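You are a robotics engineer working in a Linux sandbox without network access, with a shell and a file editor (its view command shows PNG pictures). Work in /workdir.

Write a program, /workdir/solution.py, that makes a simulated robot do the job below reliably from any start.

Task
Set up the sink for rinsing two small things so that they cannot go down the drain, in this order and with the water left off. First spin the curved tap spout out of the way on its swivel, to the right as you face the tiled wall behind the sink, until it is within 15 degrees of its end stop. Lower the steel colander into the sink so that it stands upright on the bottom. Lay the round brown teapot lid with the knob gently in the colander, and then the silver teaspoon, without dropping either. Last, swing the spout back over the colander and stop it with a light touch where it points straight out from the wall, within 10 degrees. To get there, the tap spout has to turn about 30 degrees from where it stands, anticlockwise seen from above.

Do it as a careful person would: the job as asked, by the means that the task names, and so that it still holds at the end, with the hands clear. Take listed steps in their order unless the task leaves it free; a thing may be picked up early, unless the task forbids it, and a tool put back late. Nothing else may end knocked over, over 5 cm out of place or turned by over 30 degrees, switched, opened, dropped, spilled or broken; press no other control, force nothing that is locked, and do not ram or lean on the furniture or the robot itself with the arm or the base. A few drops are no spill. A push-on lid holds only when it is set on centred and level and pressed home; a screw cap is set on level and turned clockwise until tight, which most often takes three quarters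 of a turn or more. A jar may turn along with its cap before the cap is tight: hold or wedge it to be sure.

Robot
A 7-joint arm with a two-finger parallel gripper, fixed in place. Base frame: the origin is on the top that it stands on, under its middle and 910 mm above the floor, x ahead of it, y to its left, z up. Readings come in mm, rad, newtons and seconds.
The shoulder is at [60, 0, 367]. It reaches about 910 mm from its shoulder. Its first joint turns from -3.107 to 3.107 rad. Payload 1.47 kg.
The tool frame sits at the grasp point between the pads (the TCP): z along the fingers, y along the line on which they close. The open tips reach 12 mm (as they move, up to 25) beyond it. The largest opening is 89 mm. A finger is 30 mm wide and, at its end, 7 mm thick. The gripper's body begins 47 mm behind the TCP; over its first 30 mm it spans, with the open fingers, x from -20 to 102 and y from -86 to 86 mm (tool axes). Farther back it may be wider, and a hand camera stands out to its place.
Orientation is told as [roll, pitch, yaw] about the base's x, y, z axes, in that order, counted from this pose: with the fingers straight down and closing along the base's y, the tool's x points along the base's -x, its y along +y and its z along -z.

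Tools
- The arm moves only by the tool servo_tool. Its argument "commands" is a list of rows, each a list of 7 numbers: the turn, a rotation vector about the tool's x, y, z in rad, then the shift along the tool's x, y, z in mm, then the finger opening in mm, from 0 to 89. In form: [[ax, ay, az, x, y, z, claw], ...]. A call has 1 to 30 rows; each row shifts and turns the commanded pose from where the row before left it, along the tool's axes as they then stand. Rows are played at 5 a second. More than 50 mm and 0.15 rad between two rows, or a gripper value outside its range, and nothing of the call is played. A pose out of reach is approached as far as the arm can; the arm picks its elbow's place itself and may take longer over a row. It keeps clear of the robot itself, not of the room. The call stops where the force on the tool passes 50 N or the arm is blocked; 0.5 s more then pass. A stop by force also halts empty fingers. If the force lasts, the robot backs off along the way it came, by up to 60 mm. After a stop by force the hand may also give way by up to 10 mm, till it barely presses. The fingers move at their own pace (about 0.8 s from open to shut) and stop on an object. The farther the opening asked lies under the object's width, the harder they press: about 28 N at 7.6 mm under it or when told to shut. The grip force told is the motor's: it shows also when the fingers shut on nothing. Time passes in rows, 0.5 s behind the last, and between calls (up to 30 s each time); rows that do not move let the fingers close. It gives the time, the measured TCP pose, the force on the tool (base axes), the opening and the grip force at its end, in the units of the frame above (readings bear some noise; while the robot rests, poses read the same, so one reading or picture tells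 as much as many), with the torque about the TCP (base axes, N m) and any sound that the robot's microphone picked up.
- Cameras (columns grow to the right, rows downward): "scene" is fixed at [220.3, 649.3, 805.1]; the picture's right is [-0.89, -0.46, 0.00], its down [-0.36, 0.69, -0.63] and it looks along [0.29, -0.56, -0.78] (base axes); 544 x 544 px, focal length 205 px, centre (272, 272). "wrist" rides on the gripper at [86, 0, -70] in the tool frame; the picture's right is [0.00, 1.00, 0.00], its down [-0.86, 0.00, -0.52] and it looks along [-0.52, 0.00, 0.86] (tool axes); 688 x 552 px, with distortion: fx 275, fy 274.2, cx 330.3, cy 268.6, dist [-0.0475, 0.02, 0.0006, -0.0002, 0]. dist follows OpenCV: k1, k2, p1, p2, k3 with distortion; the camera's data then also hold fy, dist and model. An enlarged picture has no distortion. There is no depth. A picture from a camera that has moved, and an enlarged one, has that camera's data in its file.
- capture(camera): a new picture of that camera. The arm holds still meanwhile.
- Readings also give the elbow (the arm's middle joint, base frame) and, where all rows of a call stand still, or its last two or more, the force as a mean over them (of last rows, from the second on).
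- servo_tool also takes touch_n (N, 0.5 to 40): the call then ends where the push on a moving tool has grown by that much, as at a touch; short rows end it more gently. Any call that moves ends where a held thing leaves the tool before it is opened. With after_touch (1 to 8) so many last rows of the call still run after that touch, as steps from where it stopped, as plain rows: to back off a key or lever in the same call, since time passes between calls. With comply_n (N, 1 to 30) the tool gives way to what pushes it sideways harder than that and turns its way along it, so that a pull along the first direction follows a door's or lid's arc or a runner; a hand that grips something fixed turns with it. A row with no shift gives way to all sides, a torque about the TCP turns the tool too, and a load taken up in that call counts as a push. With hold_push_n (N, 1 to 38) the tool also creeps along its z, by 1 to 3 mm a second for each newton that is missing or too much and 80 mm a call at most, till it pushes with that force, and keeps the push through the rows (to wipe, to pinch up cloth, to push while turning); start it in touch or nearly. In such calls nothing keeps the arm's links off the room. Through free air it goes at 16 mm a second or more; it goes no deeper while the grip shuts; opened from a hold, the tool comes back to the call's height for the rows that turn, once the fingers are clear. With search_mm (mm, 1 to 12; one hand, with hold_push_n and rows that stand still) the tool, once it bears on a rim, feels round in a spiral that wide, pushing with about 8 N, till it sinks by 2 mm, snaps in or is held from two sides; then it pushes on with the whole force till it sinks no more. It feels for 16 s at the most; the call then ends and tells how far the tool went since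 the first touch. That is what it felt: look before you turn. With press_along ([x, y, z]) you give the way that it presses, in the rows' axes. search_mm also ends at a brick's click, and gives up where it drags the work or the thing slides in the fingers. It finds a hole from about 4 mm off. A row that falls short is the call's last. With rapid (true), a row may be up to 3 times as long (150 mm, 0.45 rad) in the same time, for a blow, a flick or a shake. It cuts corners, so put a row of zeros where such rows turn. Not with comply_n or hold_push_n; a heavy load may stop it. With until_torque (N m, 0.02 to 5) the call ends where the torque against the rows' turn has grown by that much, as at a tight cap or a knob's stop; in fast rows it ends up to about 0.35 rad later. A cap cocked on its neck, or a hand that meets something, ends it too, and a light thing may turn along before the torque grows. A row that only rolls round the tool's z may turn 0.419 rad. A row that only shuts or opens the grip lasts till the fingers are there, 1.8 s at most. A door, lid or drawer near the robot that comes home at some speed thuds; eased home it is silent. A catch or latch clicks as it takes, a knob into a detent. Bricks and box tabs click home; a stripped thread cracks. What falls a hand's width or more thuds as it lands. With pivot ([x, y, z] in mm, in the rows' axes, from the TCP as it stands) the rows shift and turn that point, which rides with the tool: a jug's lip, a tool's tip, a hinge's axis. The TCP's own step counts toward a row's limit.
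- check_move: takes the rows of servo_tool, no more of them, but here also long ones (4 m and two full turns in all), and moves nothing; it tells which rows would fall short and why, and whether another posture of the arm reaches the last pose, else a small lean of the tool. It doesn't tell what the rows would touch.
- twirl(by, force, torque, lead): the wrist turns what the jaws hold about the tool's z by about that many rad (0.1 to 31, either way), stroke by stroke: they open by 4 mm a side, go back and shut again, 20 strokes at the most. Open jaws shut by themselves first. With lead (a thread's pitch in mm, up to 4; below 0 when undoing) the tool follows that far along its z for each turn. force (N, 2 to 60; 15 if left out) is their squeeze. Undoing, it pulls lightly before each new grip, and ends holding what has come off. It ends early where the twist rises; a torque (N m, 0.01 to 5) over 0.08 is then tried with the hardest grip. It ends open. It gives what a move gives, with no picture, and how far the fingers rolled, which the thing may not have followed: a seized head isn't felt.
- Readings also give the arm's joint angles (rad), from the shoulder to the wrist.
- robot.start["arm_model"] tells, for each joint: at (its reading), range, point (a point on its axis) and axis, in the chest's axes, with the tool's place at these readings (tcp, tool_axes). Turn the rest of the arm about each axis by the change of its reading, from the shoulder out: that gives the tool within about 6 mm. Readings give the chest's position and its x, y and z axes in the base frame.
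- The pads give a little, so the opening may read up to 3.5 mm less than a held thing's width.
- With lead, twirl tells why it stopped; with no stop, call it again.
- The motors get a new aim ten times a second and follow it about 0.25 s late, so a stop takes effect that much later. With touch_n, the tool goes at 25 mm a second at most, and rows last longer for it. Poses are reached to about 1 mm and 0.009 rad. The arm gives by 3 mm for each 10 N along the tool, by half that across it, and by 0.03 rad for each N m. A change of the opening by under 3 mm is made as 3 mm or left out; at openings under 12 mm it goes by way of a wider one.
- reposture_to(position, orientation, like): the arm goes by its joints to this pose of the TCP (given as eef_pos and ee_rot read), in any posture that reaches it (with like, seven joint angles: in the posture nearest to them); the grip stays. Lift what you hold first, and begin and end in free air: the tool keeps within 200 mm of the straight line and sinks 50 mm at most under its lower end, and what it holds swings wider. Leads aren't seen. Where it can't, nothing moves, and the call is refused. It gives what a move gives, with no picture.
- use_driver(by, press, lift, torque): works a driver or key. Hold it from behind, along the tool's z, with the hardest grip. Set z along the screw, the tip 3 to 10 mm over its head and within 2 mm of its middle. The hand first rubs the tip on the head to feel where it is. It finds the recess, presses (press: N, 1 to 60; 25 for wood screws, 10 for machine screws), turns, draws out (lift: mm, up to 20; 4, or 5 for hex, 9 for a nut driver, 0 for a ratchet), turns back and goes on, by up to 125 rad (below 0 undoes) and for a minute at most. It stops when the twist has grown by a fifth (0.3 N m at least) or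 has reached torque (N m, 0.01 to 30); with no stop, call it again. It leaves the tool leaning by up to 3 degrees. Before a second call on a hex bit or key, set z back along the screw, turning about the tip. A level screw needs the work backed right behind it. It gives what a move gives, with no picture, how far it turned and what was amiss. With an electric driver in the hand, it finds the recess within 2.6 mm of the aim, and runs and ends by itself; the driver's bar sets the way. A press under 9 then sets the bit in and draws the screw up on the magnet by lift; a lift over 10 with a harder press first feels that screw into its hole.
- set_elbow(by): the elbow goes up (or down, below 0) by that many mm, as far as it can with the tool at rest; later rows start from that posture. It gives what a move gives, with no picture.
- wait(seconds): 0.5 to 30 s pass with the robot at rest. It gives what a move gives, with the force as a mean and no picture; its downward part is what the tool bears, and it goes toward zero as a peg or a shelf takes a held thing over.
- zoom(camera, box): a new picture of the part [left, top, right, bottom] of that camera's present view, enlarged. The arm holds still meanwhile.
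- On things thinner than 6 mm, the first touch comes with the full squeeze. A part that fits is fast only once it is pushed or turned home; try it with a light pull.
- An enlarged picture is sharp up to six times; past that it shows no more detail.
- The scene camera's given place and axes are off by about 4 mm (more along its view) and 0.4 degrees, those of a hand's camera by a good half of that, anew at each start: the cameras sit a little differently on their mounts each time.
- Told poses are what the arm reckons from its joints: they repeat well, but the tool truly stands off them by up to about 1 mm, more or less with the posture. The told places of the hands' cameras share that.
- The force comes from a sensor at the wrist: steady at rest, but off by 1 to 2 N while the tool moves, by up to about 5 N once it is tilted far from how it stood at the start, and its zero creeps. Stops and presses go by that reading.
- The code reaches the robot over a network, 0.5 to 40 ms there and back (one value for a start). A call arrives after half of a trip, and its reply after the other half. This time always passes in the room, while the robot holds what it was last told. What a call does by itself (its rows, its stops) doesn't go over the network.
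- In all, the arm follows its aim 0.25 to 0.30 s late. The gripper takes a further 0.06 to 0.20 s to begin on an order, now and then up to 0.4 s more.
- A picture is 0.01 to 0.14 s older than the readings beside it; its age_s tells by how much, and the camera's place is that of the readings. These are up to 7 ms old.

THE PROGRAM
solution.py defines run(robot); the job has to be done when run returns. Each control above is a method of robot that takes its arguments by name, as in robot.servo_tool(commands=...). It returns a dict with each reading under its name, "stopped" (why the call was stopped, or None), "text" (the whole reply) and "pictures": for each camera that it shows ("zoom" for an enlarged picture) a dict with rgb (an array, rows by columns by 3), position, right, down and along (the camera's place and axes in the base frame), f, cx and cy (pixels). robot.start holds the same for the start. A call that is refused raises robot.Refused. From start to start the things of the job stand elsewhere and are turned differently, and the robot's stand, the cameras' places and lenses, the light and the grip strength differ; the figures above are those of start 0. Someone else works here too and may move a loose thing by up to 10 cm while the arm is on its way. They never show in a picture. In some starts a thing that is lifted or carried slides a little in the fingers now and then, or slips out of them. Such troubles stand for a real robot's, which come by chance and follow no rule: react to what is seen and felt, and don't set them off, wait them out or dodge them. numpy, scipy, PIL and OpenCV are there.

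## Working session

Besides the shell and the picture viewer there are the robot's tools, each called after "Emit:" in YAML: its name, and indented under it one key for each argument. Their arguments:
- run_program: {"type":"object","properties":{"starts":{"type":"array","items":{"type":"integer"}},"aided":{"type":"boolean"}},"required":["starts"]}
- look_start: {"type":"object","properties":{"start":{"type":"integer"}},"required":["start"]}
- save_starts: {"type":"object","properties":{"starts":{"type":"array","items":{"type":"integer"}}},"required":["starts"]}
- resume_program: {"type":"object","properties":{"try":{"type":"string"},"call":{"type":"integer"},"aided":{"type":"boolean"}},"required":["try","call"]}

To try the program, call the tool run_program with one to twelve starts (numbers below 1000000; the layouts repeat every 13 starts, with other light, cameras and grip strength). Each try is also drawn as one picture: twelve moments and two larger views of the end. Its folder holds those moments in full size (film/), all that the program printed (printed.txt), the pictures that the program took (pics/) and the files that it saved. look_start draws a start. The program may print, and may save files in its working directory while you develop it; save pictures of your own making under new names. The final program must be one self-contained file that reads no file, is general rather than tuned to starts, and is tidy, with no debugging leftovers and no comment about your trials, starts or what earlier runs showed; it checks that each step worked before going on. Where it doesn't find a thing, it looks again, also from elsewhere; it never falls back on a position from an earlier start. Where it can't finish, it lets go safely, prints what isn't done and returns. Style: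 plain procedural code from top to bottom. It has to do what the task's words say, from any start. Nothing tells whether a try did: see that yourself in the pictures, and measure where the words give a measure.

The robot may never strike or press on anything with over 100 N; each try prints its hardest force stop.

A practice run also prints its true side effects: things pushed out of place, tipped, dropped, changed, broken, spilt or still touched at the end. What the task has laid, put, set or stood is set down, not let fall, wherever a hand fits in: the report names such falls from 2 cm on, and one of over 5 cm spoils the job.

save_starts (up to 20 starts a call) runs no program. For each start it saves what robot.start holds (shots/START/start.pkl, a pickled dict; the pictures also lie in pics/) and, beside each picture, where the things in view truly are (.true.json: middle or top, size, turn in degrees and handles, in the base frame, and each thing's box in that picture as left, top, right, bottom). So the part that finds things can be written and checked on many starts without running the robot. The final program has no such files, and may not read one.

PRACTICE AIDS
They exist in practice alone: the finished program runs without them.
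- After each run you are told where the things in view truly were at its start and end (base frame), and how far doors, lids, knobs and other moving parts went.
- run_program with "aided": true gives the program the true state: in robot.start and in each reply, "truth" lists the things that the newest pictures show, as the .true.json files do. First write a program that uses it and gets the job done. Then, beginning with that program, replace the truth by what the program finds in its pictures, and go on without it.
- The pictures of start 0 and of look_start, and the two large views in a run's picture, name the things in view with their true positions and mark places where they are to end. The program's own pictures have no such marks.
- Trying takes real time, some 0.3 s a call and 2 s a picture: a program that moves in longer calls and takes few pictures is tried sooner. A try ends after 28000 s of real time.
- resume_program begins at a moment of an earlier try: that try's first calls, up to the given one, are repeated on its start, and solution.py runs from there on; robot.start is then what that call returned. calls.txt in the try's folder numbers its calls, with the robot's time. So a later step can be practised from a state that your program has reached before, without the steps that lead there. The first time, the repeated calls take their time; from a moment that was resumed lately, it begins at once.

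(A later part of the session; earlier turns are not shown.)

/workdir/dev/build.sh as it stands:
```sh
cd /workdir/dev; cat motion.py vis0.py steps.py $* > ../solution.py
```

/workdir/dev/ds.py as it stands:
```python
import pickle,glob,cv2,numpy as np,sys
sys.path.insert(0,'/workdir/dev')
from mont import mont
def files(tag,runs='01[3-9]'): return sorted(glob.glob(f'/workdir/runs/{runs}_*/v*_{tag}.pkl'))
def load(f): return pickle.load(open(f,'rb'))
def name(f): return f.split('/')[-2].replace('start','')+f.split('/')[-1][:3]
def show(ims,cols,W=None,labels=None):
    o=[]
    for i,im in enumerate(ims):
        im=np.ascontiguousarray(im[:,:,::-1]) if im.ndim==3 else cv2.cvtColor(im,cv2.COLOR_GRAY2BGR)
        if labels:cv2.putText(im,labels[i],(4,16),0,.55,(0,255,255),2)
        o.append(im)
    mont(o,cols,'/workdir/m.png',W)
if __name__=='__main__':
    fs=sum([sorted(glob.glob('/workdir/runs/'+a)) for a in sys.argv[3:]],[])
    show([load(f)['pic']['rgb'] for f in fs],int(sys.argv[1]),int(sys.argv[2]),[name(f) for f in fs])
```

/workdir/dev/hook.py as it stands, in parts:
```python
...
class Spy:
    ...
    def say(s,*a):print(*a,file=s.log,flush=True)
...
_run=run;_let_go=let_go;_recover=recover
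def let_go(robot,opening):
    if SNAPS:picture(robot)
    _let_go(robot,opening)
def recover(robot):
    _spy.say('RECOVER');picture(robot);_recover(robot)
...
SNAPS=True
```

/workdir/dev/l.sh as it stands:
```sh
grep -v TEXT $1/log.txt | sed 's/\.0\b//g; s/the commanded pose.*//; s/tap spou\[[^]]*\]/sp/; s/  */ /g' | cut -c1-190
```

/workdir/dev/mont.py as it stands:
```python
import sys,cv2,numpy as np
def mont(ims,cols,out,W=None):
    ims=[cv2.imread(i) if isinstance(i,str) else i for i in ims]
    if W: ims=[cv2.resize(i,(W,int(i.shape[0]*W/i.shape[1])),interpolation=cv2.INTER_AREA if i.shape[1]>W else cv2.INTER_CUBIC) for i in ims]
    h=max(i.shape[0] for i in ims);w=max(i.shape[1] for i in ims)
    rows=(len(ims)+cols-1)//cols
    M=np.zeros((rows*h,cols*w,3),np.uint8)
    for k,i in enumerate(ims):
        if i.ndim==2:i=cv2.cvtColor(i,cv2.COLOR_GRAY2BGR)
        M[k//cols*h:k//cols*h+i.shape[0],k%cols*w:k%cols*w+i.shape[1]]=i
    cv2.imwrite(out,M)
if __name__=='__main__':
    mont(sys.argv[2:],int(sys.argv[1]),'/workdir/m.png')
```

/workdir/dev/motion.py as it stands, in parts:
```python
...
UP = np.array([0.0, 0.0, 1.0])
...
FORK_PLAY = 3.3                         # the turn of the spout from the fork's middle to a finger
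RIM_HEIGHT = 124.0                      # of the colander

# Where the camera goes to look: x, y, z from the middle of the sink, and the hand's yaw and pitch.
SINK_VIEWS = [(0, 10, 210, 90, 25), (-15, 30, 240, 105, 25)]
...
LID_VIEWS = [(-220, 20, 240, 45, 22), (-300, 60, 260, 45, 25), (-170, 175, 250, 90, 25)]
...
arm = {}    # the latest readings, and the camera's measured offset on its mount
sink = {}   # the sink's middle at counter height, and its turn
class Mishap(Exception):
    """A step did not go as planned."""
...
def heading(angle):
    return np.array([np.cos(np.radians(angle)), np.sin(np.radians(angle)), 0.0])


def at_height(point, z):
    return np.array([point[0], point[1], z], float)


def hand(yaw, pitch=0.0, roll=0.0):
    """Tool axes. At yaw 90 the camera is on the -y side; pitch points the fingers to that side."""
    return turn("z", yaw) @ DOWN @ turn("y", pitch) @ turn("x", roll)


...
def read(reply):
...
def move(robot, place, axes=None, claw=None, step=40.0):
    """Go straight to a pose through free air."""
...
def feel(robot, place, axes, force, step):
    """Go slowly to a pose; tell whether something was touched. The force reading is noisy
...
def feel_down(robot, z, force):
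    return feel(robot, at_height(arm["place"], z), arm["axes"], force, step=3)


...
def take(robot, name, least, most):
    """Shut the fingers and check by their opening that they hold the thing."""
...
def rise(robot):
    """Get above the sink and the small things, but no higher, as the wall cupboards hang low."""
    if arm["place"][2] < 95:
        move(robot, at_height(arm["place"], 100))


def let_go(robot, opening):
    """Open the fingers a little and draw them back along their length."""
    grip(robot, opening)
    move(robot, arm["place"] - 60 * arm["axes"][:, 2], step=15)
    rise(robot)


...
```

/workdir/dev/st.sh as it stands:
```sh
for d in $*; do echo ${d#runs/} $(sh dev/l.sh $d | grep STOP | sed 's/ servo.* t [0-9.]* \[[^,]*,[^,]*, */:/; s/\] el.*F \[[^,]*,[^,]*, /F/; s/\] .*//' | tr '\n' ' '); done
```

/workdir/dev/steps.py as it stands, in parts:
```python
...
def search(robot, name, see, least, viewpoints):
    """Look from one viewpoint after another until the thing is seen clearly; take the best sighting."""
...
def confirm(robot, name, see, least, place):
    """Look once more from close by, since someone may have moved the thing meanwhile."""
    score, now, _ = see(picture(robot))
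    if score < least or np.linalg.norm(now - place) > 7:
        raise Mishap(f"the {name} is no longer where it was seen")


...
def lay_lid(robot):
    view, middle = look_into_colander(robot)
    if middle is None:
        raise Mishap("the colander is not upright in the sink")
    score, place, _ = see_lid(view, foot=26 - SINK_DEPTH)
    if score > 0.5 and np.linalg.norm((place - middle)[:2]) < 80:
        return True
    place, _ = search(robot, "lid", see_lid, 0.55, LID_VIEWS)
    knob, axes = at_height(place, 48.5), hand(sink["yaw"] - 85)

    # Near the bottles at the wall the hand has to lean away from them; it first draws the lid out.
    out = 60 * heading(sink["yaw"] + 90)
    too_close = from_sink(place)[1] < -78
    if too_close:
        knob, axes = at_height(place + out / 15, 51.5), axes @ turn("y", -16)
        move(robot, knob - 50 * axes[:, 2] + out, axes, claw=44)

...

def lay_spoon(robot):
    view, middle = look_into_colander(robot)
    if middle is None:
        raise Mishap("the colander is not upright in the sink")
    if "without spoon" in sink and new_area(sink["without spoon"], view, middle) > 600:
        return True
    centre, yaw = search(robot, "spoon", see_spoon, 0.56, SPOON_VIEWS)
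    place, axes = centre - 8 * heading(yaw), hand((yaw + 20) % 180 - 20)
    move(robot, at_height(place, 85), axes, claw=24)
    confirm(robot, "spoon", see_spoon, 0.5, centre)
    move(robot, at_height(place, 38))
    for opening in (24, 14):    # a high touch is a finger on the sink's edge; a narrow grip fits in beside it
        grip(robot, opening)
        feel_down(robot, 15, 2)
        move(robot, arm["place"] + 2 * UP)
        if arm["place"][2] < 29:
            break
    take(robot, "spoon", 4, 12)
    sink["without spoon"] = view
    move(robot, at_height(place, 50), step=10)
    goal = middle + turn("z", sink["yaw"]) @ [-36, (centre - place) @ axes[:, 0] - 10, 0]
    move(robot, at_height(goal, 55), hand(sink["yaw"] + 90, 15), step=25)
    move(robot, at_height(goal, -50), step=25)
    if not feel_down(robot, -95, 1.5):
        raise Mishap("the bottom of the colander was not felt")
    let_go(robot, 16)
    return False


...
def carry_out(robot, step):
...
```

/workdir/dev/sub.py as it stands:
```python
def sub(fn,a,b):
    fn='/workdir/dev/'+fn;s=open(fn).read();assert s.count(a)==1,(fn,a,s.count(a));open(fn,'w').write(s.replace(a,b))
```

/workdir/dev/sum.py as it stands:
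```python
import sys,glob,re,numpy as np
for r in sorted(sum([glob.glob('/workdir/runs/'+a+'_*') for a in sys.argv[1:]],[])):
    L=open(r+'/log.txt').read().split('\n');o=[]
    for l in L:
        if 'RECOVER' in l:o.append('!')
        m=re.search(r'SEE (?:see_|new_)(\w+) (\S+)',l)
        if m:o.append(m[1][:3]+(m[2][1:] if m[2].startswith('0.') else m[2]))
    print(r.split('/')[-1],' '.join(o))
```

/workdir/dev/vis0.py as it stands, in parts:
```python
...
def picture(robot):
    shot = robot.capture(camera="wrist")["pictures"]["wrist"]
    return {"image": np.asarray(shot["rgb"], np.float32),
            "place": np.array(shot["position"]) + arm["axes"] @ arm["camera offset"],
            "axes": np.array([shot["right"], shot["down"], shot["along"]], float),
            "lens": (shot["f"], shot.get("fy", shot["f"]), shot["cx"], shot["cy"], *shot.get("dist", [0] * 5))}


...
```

View /workdir/m.png

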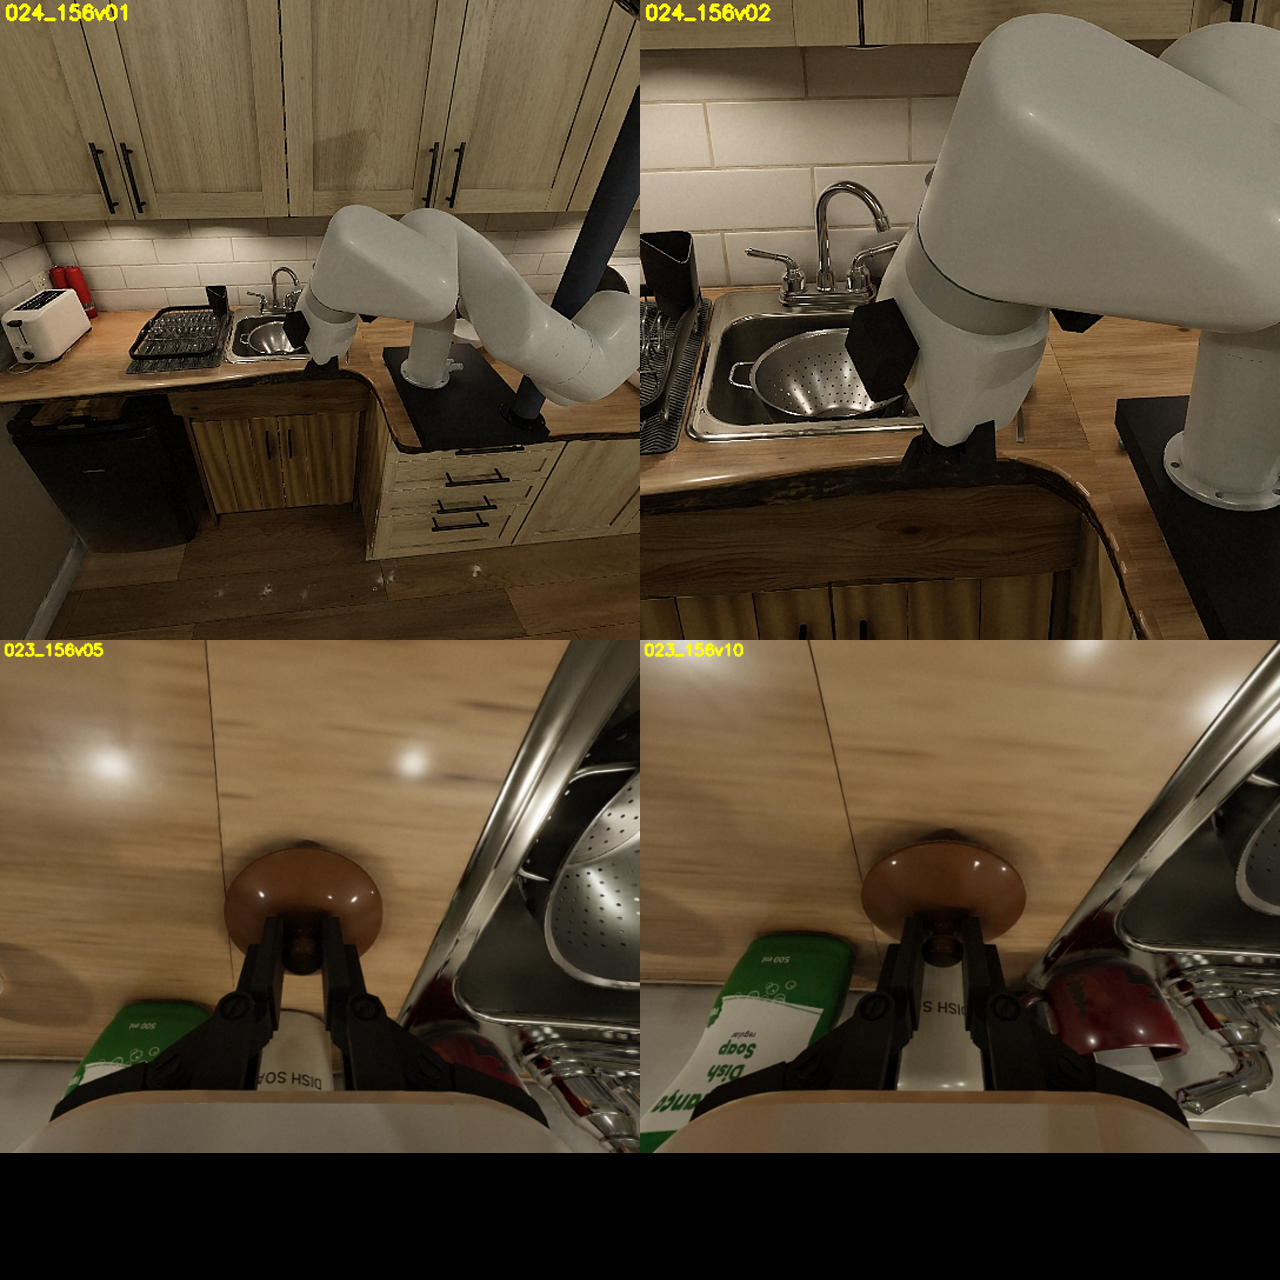

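```bash
cd /workdir/dev; python3 - <<'E'
s=open('steps.py').read()
i=s.index('    knob, axes = at_height(place, 48.5)');j=s.index('def lay_spoon')
s=s[:i]+'''    axes = hand(sink["yaw"] - 80, -LID_LEAN)
    knob = at_height(place + 3.5 * heading(sink["yaw"] + 100), 52)
    move(robot, knob - 50 * axes[:, 2] + 30 * heading(sink["yaw"] + 90), axes, claw=44)
    move(robot, knob - 50 * axes[:, 2])
    confirm(robot, "lid", see_lid, 0.55, place)
    if feel(robot, knob, axes, 2.5, step=5) and arm["place"][2] > knob[2] + 5:
        raise Mishap("a finger met the lid")
    take(robot, "lid", 12, 26)
    move(robot, knob - 22 * axes[:, 2], step=10)
    goal = middle + 25 * heading(sink["yaw"])
    move(robot, at_height(goal, 73), hand(sink["yaw"], -LID_LEAN), step=25)
    move(robot, at_height(goal, -40), step=25)
    if not feel_down(robot, -77, 2):
        raise Mishap("the bottom of the colander was not felt")
    grip(robot, 34)
    move(robot, at_height(goal, 0), step=15)
    rise(robot)
    return False


'''+s[j:]
open('steps.py','w').write(s)
from sub import sub
sub('motion.py','RIM_HEIGHT = 124.0                      # of the colander\n','RIM_HEIGHT = 124.0                      # of the colander\nLID_LEAN = 20.0                         # the hand leans away from the bottles behind the lid\n')
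sub('hook.py','''def let_go(robot,opening):
    if SNAPS:picture(robot)
    _let_go(robot,opening)
''','''_grip=grip
def grip(robot,opening):
    if SNAPS and arm['held']:picture(robot)
    _grip(robot,opening)
''')
E
cat > stage2.py <<'E'


def _run(robot):
    arm.update({"claw": 89.0, "held": None, "camera offset": np.zeros(3)});read(robot.start);arm["free at"]=arm["place"],arm["axes"]
    carry_out(robot,find_sink)
    place,_=search(robot,"lid",see_lid,0.55,LID_VIEWS)
    axes=hand(sink["yaw"]-80,-20);knob=at_height(place+3.5*heading(100),52)
    move(robot,knob-50*axes[:,2],axes,claw=44)
    feel(robot,knob,axes,2.5,5);take(robot,"lid",12,26);move(robot,knob+4*UP,step=10)
    for x in (100,140,235,165,180):
        move(robot,np.array([x,-460,56]),step=20)
        print(x,'touch',feel(robot,np.array([x,-503,56]),axes,2,3),arm["place"])
        move(robot,arm["place"]+[0,3 if x==180 else 40,0],step=20)
    feel_down(robot,40,2);let_go(robot,34);_spy.say('STAGED')
    print(carry_out(robot,lay_lid))
E
cd ..; sh dev/build.sh hook.py stage2.py
```

```text
(no output)
```

Emit:
resume_program:
  try: "017_start156"
  call: 51
  aided: true

```text
start 156: the program ran to its end; ended at 174 s after 63 calls; force stops 0; side effects: none; picture: runs/025_start156/film.png
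truly, at the start (base frame, mm): tap spout middle [464.0, -558.0, 161.0], turned to 25.0 degrees (shut 8.0, open 60.0); colander middle [20.0, -360.0, 63.0], turned -180.0 degrees; sink top [473.0, -405.0, -138.0], turned -180.0 degrees; teapot lid middle [225.0, -430.0, 20.0], turned -180.0 degrees; teaspoon middle [223.0, -259.0, 7.0], turned -99.0 degrees
truly, at the end (base frame, mm): colander middle [467.0, -404.0, -75.0], turned 178.0 degrees; sink top [473.0, -405.0, -138.0], turned -180.0 degrees; teapot lid middle [486.0, -405.0, -96.0], turned -102.0 degrees; teaspoon middle [223.0, -259.0, 7.0], turned -99.0 degrees; cutlery cup middle [705.0, -515.0, 89.0], turned -180.0 degrees; small pump spray middle [331.0, -594.0, 52.0], turned 180.0 degrees; red moose mug middle [313.0, -591.0, 35.0], turned -180.0 degrees; dish rack middle [802.0, -383.0, 49.0], turned -180.0 degrees; ribbed drying mat middle [809.0, -408.0, 3.0], turned -178.0 degrees; dish soap middle [95.0, -575.0, 113.0], turned -172.0 degrees
truly, parts that move: tap spout turns from 8 (shut) to 60 (open) degrees: 25 at the start, 25 to 55.8 on the way, 55.8 at the end; cold tap handle turns from 0 (shut) to 75 (open) degrees: -0 at the start, -0 to -0 on the way, -0 at the end; hot tap handle turns from 0 (shut) to 75 (open) degrees: 0 at the start, 0 to 0 on the way, 0 at the end; top drawer slides from 0 (shut) to 595 (open) mm: 0 at the start, 0 to 0 on the way, 0 at the end; soap pump slides from 0 (shut) to 14 (open) mm: -0 at the start, -0 to -0 on the way, -0 at the end
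100 touch False [  99.5 -501.9   55.6]
140 touch False [ 139.9 -502.2   56. ]
235 touch False [ 236.  -502.4   55.2]
165 touch False [ 164.2 -502.8   56.8]
180 touch False [ 179.6 -502.8   55.4]
True
```

```bash
cd /workdir; sh dev/l.sh runs/025_start156 | awk '/STAGED/{f=1} f' | sed 's/spout [0-9.]*\///; s/ spoon.*//; s/STOP.*/STOP/; s/servo [0-9]* t [0-9.]*//; s/SNAP//; s/ T \[[^]]*\]//' | cut -c1-120; python3 dev/ds.py 3 620 '025_start156/v*lid-conf*' '025_start156/v*grip*' '025_start156/v*lid-colander*' | tail -1; ls runs/025_start156 | tr '\n' ' '
```

```text
STAGED
34  [277.6, -432.8, 110] el 352 q [2.3 1.8 1.2 1.6] F [0, -0.5, -0.1] w 88.9 
35  [379.1, -386, 110.7] el 317 q [2.2 1.7 1.2 0.9] F [0.2, -0.4, 0.2] w 88.9 
36 set_e 0 t 135.9 [379.3, -386.3, 109.7] el 412 q [2.2 1.5 0.9 0.9] F [0.4, -0.6, 0.1] w 88.9 
37  [468.2, -344.3, 110.8] el 403 q [2.1 1.4 0.8 0.2] F [-0.1, -0.8, 0.1] w 88.9 
38  5 lid-colander ander[466, -404, -75] 178/0 t lid[181, -504, 20] 178/0
 SEE see_colander 0.87 [465.7, -403.6, -138] -2.5
 SEE see_lid 0.24 [269.5, -336.2, -102.5] 0
39  [285.7, -344.1, 142.7] el 421 q [2.4 1.2 1.1 0.8] F [0.3, -0.1, -0.1] w 88.9 
40  6 lid-search ander[466, -404, -75] 178/0 t lid[181, -504, 20] 178/0
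 SEE see_lid 0.7 [180.7, -502.3, 9.5] 0
41  [237.5, -392.3, 123.1] el 423 q [2.4 1.5 1.1 1.4] F [0.4, -0.5, -0.1] w 43.6 
42  [190.2, -439.9, 104.3] el 429 q [2.4 1.8 1. 2. ] F [0.4, -0.1, 0.4] w 43.6 
43  [177.5, -451.9, 99.1] el 434 q [2.4 1.8 1. 2.2] F [0.3, -0.4, 0.1] w 43.6 
44 set_e 0 t 147.3 [177.8, -451.9, 99.5] el 398 q [2.4 1.9 1.1 2.2] F [0.1, -0.5, 0.1] w 43.6 
45  [176.9, -481.5, 97.9] el 392 q [2.3 1.9 1.1 2.2] F [0.2, -0.5, 0.5] w 43.6 
46  7 lid-confirm  ander[466, -404, -75] 178/0 t lid[181, -504, 20] 178/0
 SEE see_lid 0.79 [180.7, -501.7, 9.5] 0
47  [179.4, -499.6, 53.8] el 369 q [2.2 2. 1.1 2.2] F [0.4, -0.7, 0.9] w 43.6 STOP
48  [180.1, -499, 53.8] el 370 q [2.2 2. 1.1 2.2] F [0.3, -0.2, 1.1] w 43.6 STOP
49  [179.8, -499.5, 54] el 370 q [2.2 2. 1.1 2.2] F [-0.1, -0.2, 0] w 19.6 
 NOTE mean force: [0.16, -0.31, 0.57]
50  [178.7, -490.9, 71.8] el 383 q [2.2 1.9 1.1 2.2] F [0.4, -0.8, -0.6] w 19.6 
51  [369.2, -438, 72.3] el 390 q [2.1 1.9 1.2 1.7] F [0, -0.5, -0.6] w 19.6 
52  [491.7, -402.8, 73.1] el 386 q [1.8 1.9 1.4 1.4] F [0.2, -0.2, -0.1] w 19.6 
53  [491.2, -403.5, -40.1] el 330 q [1.7 2.1 1.2 1.4] F [-0.1, -0.2, -0.5] w 19.6 
54  [490.9, -404.5, -55.1] el 324 q [1.7 2.1 1.2 1.4] F [-0.4, 0, 0.1] w 19.6 STOP
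55  [490.7, -404.3, -55.2] el 325 q [1.7 2.1 1.2 1.4] F [-0.2, -0.5, 0.4] w 19.6 STOP
56  8 lid-grip ander[468, -404, -75] 178/2 t lid[495, -405, -89] -102/0
57  [491, -404.2, -55.3] el 325 q [1.7 2.1 1.2 1.4] F [0.1, -0.4, 0.2] w 33.7 
 NOTE mean force: [0.03, -0.3, 0.19]
58  [491, -403, 0.6] el 355 q [1.8 2. 1.3 1.4] F [-0.1, -0.4, 0.2] w 33.7 
59  [490.8, -402.6, 99.5] el 402 q [1.9 1.8 1.4 1.4] F [0.1, 0, 0.2] w 33.7 
60  [477.9, -370.5, 106.8] el 359 q [1.9 1.7 1.3 0.8] F [0.1, -0.6, 0.1] w 88.9 
61  [467.4, -345.1, 109.8] el 321 q [2.1 1.7 1.1 0.2] F [0, -0.5, -0.1] w 88.9 
62 set_e 0 t 173.8 [467.8, -345.1, 109.5] el 410 q [2.1 1.4 0.8 0.2] F [0.2, -0.5, 0.4] w 88.9 
63  9 lid-colander ander[467, -404, -75] 178/2 t lid[486, -405, -96] -102/2
 SEE see_colander 0.91 [466.1, -404.4, -138] -0.5
 SEE see_lid 0.96 [485, -405.6, -102.5] 0
calls.txt film film.png log.txt pics printed.txt solution.py v01_sink.pkl v02_sink-search.pkl v03_run-search.pkl v04_run-go-grip.pkl v05_lid-colander.pkl v06_lid-search.pkl v07_lid-confirm.pkl v08_lid-grip.pkl v09_lid-colander.pkl 
```

View /workdir/m.png

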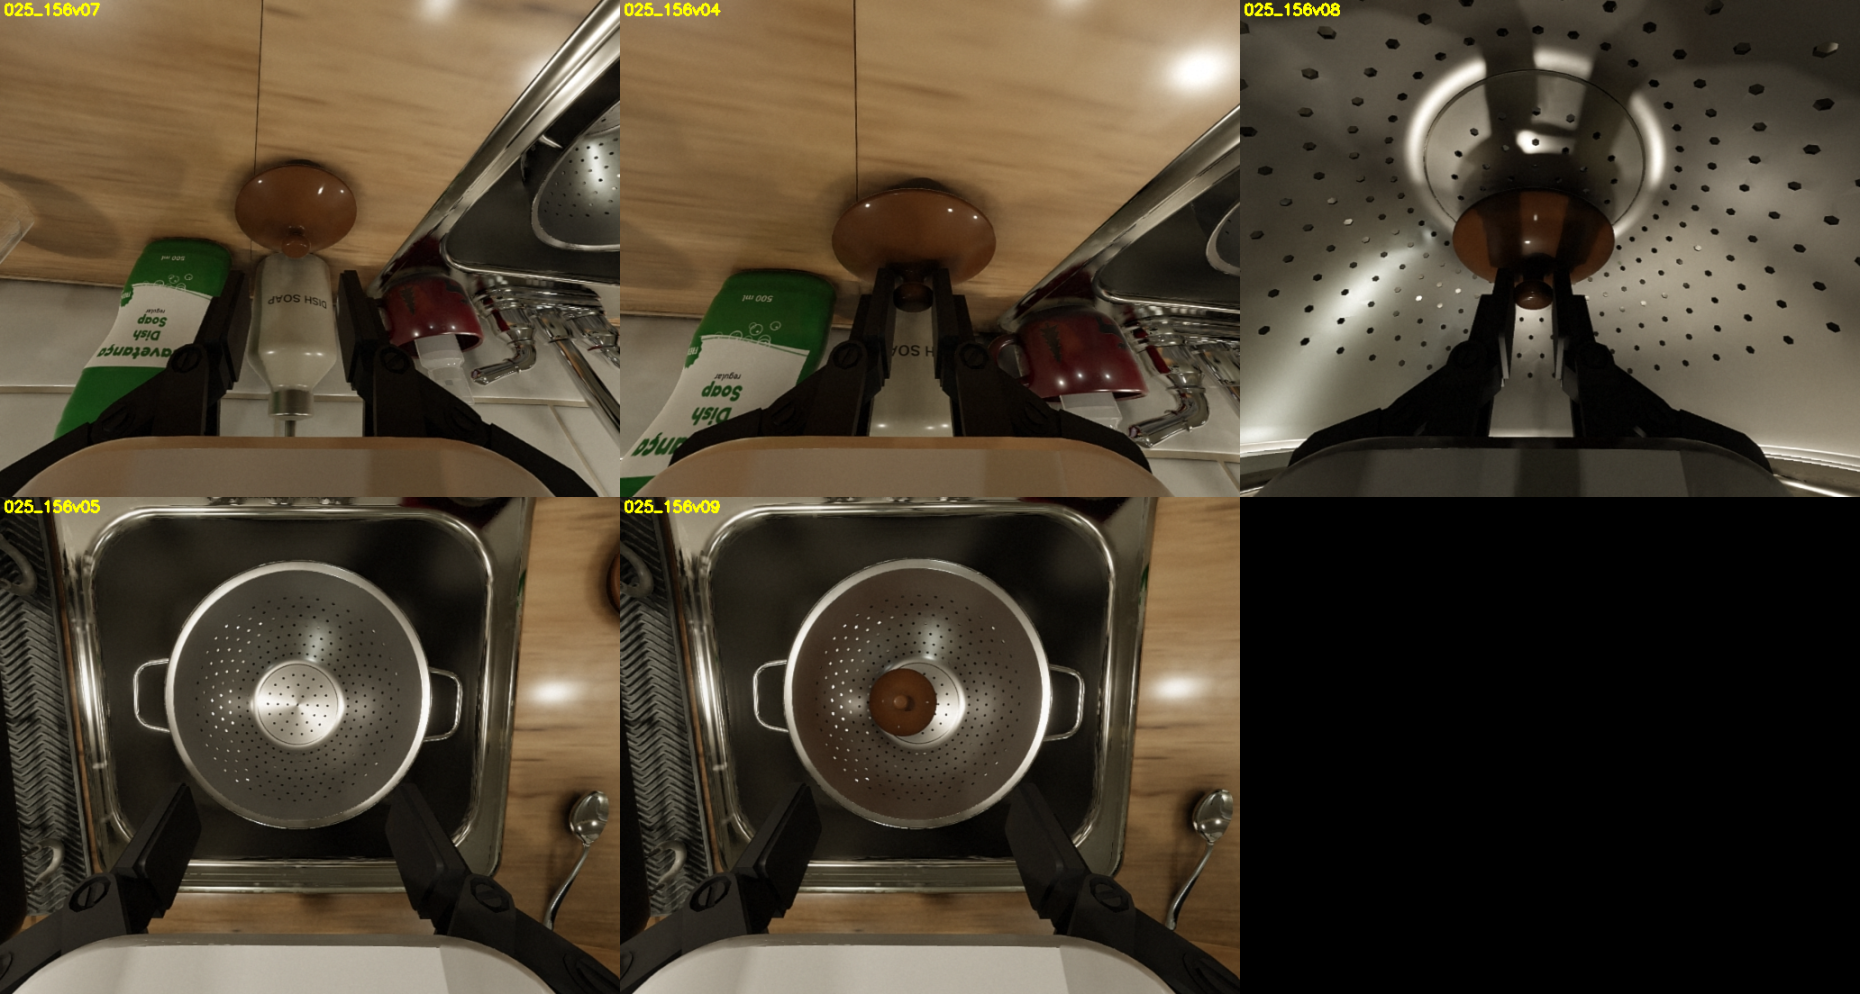

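```bash
cd /workdir/dev; python3 - <<'E'
from sub import sub
sub('steps.py','goal = middle + 25 * heading','goal = middle + 22 * heading')
E
cat > stage4.py <<'E'


SNAPS=False
_done=set();_feel_down=feel_down;_move=move
def feel_down(robot,z,force):
    k=(arm['held'],'down')
    if arm['held'] and k not in _done and sys._getframe(1).f_code.co_name!='recover':
        _done.add(k);_spy.say('INJECT',k);return False
    return _feel_down(robot,z,force)
def move(robot,*a,**kw):
    k=(arm['held'],'slip')
    if arm['held'] and (arm['held'],'down') in _done and k not in _done and sys._getframe(1).f_code.co_name!='recover' and arm['place'][2]>arm['taken at'][0][2]+12:
        _done.add(k);_spy.say('INJECT',k)
        read(robot.servo_tool(commands=[[0,0,0,0,0,0,34]]*3+[[0,0,0,0,0,-6,34]]*2));read(robot.servo_tool(commands=[[0,0,0,0,0,0,0]]))
    return _move(robot,*a,**kw)
E
cd ..; sh dev/build.sh hook.py stage4.py
```

```text
(no output)
```

Emit:
run_program:
  starts: [141,157]
  aided: true

```text
start 141: the program ran to its end; ended at 387 s after 260 calls; force stops 0; side effects: none; picture: runs/026_start141/film.png
truly, at the start (base frame, mm): tap spout middle [464.0, -558.0, 161.0], turned to 25.0 degrees (shut 8.0, open 60.0); colander middle [20.0, -360.0, 63.0], turned -180.0 degrees; sink top [473.0, -405.0, -138.0], turned -180.0 degrees; teapot lid middle [241.0, -480.0, 20.0], turned 101.0 degrees; teaspoon middle [230.0, -244.0, 7.0], turned -80.0 degrees
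truly, at the end (base frame, mm): tap spout middle [481.0, -554.0, 161.0], turned to 0.7 degrees (shut 8.0, open 60.0); colander middle [472.0, -409.0, -75.0], turned 168.0 degrees; sink top [473.0, -405.0, -138.0], turned -180.0 degrees; teapot lid middle [491.0, -410.0, -96.0], turned -178.0 degrees; teaspoon middle [451.0, -417.0, -96.0], turned -97.0 degrees; spray cap middle [331.0, -594.0, 100.0], turned 180.0 degrees; small pump spray middle [331.0, -594.0, 52.0], turned 180.0 degrees; cold tap handle middle [424.0, -597.0, 56.0], turned to -0.0 degrees (shut 0.0, open 75.0); red moose mug middle [313.0, -591.0, 35.0], turned -180.0 degrees; soap dispenser middle [192.0, -588.0, 62.0], turned -180.0 degrees; hot tap handle middle [540.0, -596.0, 56.0], turned to 0.0 degrees (shut 0.0, open 75.0); dish soap middle [95.0, -575.0, 113.0], turned -172.0 degrees; cutlery cup middle [705.0, -515.0, 89.0], turned -180.0 degrees
truly, parts that move: tap spout turns from 8 (shut) to 60 (open) degrees: 25 at the start, -1.7 to 57.8 on the way, 0.7 at the end; cold tap handle turns from 0 (shut) to 75 (open) degrees: -0 at the start, -0 to -0 on the way, -0 at the end; hot tap handle turns from 0 (shut) to 75 (open) degrees: 0 at the start, 0 to 0 on the way, 0 at the end; top drawer slides from 0 (shut) to 595 (open) mm: 0 at the start, 0 to 0 on the way, 0 at the end; soap pump slides from 0 (shut) to 14 (open) mm: -0 at the start, -0 to -0 on the way, -0 at the end; kettle switch turns from 0 (shut) to 14 (open) degrees: 0 at the start, 0 to 0 on the way, 0 at the end
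Trying again, as the bottom of the sink was not felt.
Trying again, as the colander slipped out of the fingers.
Trying again, as the bottom of the colander was not felt.
Trying again, as the lid slipped out of the fingers.
Trying again, as the bottom of the colander was not felt.
Trying again, as the spoon slipped out of the fingers.
All done.

start 157: the program ran to its end; ended at 385 s after 270 calls; force stops 0; side effects: none; picture: runs/026_start157/film.png
truly, at the start (base frame, mm): tap spout middle [464.0, -558.0, 161.0], turned to 25.0 degrees (shut 8.0, open 60.0); colander middle [20.0, -360.0, 63.0], turned -180.0 degrees; sink top [473.0, -405.0, -138.0], turned -180.0 degrees; teapot lid middle [230.0, -384.0, 20.0], turned -88.0 degrees; teaspoon middle [309.0, -202.0, 7.0], turned 5.0 degrees; soap pump middle [192.0, -571.0, 146.0], slid to -0.0 (shut 0.0, open 14.0); dish brush middle [-10.0, -185.0, 20.0], turned -174.0 degrees; dish soap middle [95.0, -575.0, 113.0], turned -172.0 degrees; spray cap middle [331.0, -594.0, 100.0], turned 180.0 degrees; soap dispenser middle [192.0, -588.0, 62.0], turned -180.0 degrees
truly, at the end (base frame, mm): tap spout middle [483.0, -554.0, 161.0], turned to -0.8 degrees (shut 8.0, open 60.0); colander middle [474.0, -410.0, -75.0], turned 177.0 degrees; sink top [473.0, -405.0, -138.0], turned -180.0 degrees; teapot lid middle [493.0, -408.0, -96.0], turned -9.0 degrees; teaspoon middle [445.0, -422.0, -93.0], turned 84.0 degrees; cold tap handle middle [424.0, -597.0, 56.0], turned to -0.0 degrees (shut 0.0, open 75.0); spray cap middle [331.0, -594.0, 100.0], turned 180.0 degrees; hot tap handle middle [540.0, -596.0, 56.0], turned to 0.0 degrees (shut 0.0, open 75.0); small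 pump spray middle [331.0, -594.0, 52.0], turned 180.0 degrees; cutlery cup middle [705.0, -515.0, 89.0], turned -180.0 degrees; red moose mug middle [313.0, -591.0, 35.0], turned -180.0 degrees; soap pump middle [192.0, -571.0, 146.0], slid to -0.0 (shut 0.0, open 14.0); dish rack middle [802.0, -383.0, 49.0], turned -180.0 degrees; soap dispenser middle [192.0, -588.0, 62.0], turned -180.0 degrees; ribbed drying mat middle [809.0, -408.0, 3.0], turned -178.0 degrees; dish soap middle [95.0, -575.0, 113.0], turned -172.0 degrees
truly, parts that move: tap spout turns from 8 (shut) to 60 (open) degrees: 25 at the start, -5.1 to 55.4 on the way, -0.8 at the end; soap pump slides from 0 (shut) to 14 (open) mm: -0 at the start, -0 to -0 on the way, -0 at the end; cold tap handle turns from 0 (shut) to 75 (open) degrees: -0 at the start, -0 to -0 on the way, -0 at the end; hot tap handle turns from 0 (shut) to 75 (open) degrees: 0 at the start, 0 to 0 on the way, 0 at the end; kettle lid turns from 0 (shut) to 82 (open) degrees: -0 at the start, -0 to -0 on the way, -0 at the end; kettle switch turns from 0 (shut) to 14 (open) degrees: 0 at the start, 0 to 0 on the way, 0 at the end; top drawer slides from 0 (shut) to 595 (open) mm: 0 at the start, 0 to 0 on the way, 0 at the end
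Trying again, as the bottom of the sink was not felt.
Trying again, as the colander slipped out of the fingers.
Trying again, as the bottom of the colander was not felt.
Trying again, as the lid slipped out of the fingers.
Trying again, as the bottom of the colander was not felt.
Trying again, as the spoon slipped out of the fingers.
All done.
```

```bash
cd /workdir; python3 dev/sum.py 026; sh dev/st.sh runs/026*; sh dev/build.sh hook.py
```

```text
026_start141 sin.91 sin.95 spo.63 spo.74 col.25 col.85 col.67 ! col.26 col.87 col.69 ! col.27 col.69 col.71 col.89 col.88 lid.32 lid.85 lid.84 ! col.88 lid.28 lid.86 lid.84 ! col.88 lid.31 lid.89 lid.83 col.94 lid.96 col.93 spo.9 spo.92 ! col.92 are15 spo.88 spo.91 ! col.92 are18 spo.9 spo.89 col.93 are2152 spo.72 spo.67
026_start157 sin.93 sin.96 spo.41 spo.5 spo.7 col.28 col.71 col.53 ! col.28 col.72 col.53 ! col.28 col.64 col.55 col.89 col.89 lid.25 lid.94 lid.88 ! col.9 lid.25 lid.95 lid.89 ! col.89 lid.25 lid.93 lid.89 col.94 lid.94 col.93 spo.82 spo.66 ! col.94 are0 spo.82 spo.67 ! col.93 are25 spo.82 spo.64 col.94 are3409 spo.72 spo.48 spo.49
026_start141 46:116.9F-3.3 47:116.8F-2.7 92:-22.2F-2.3 93:-23.4F-1.1 120:51.9F0.3 121:51.9F0.6 163:-60.2F0.8 164:-60.3F0.3 180:25.5F0.2 181:25.5F0.6 196:27.4F1.1 197:27.3F1.1 213:25.5F0.8 214:25.5F0.6 235:25.6F1.4 236:25.6F1.1 243:-71.9F0.1 244:-72.8F0.2
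026_start157 48:116.3F-2.9 49:116.5F-2.5 69:173.1F-0.1 93:-21.8F-2.3 94:-22.2F-1.9 121:52.8F0 122:52.8F0.6 165:-58.4F0.2 166:-58.5F0.3 184:24.7F0.5 185:24.7F0.3 200:26.6F0.4 201:26.6F0.2 220:24.5F0.5 221:24.5F0.2 243:24.4F0.4 244:24.5F0.1 252:-70.2F-0.2 253:-70.3F0.1
```

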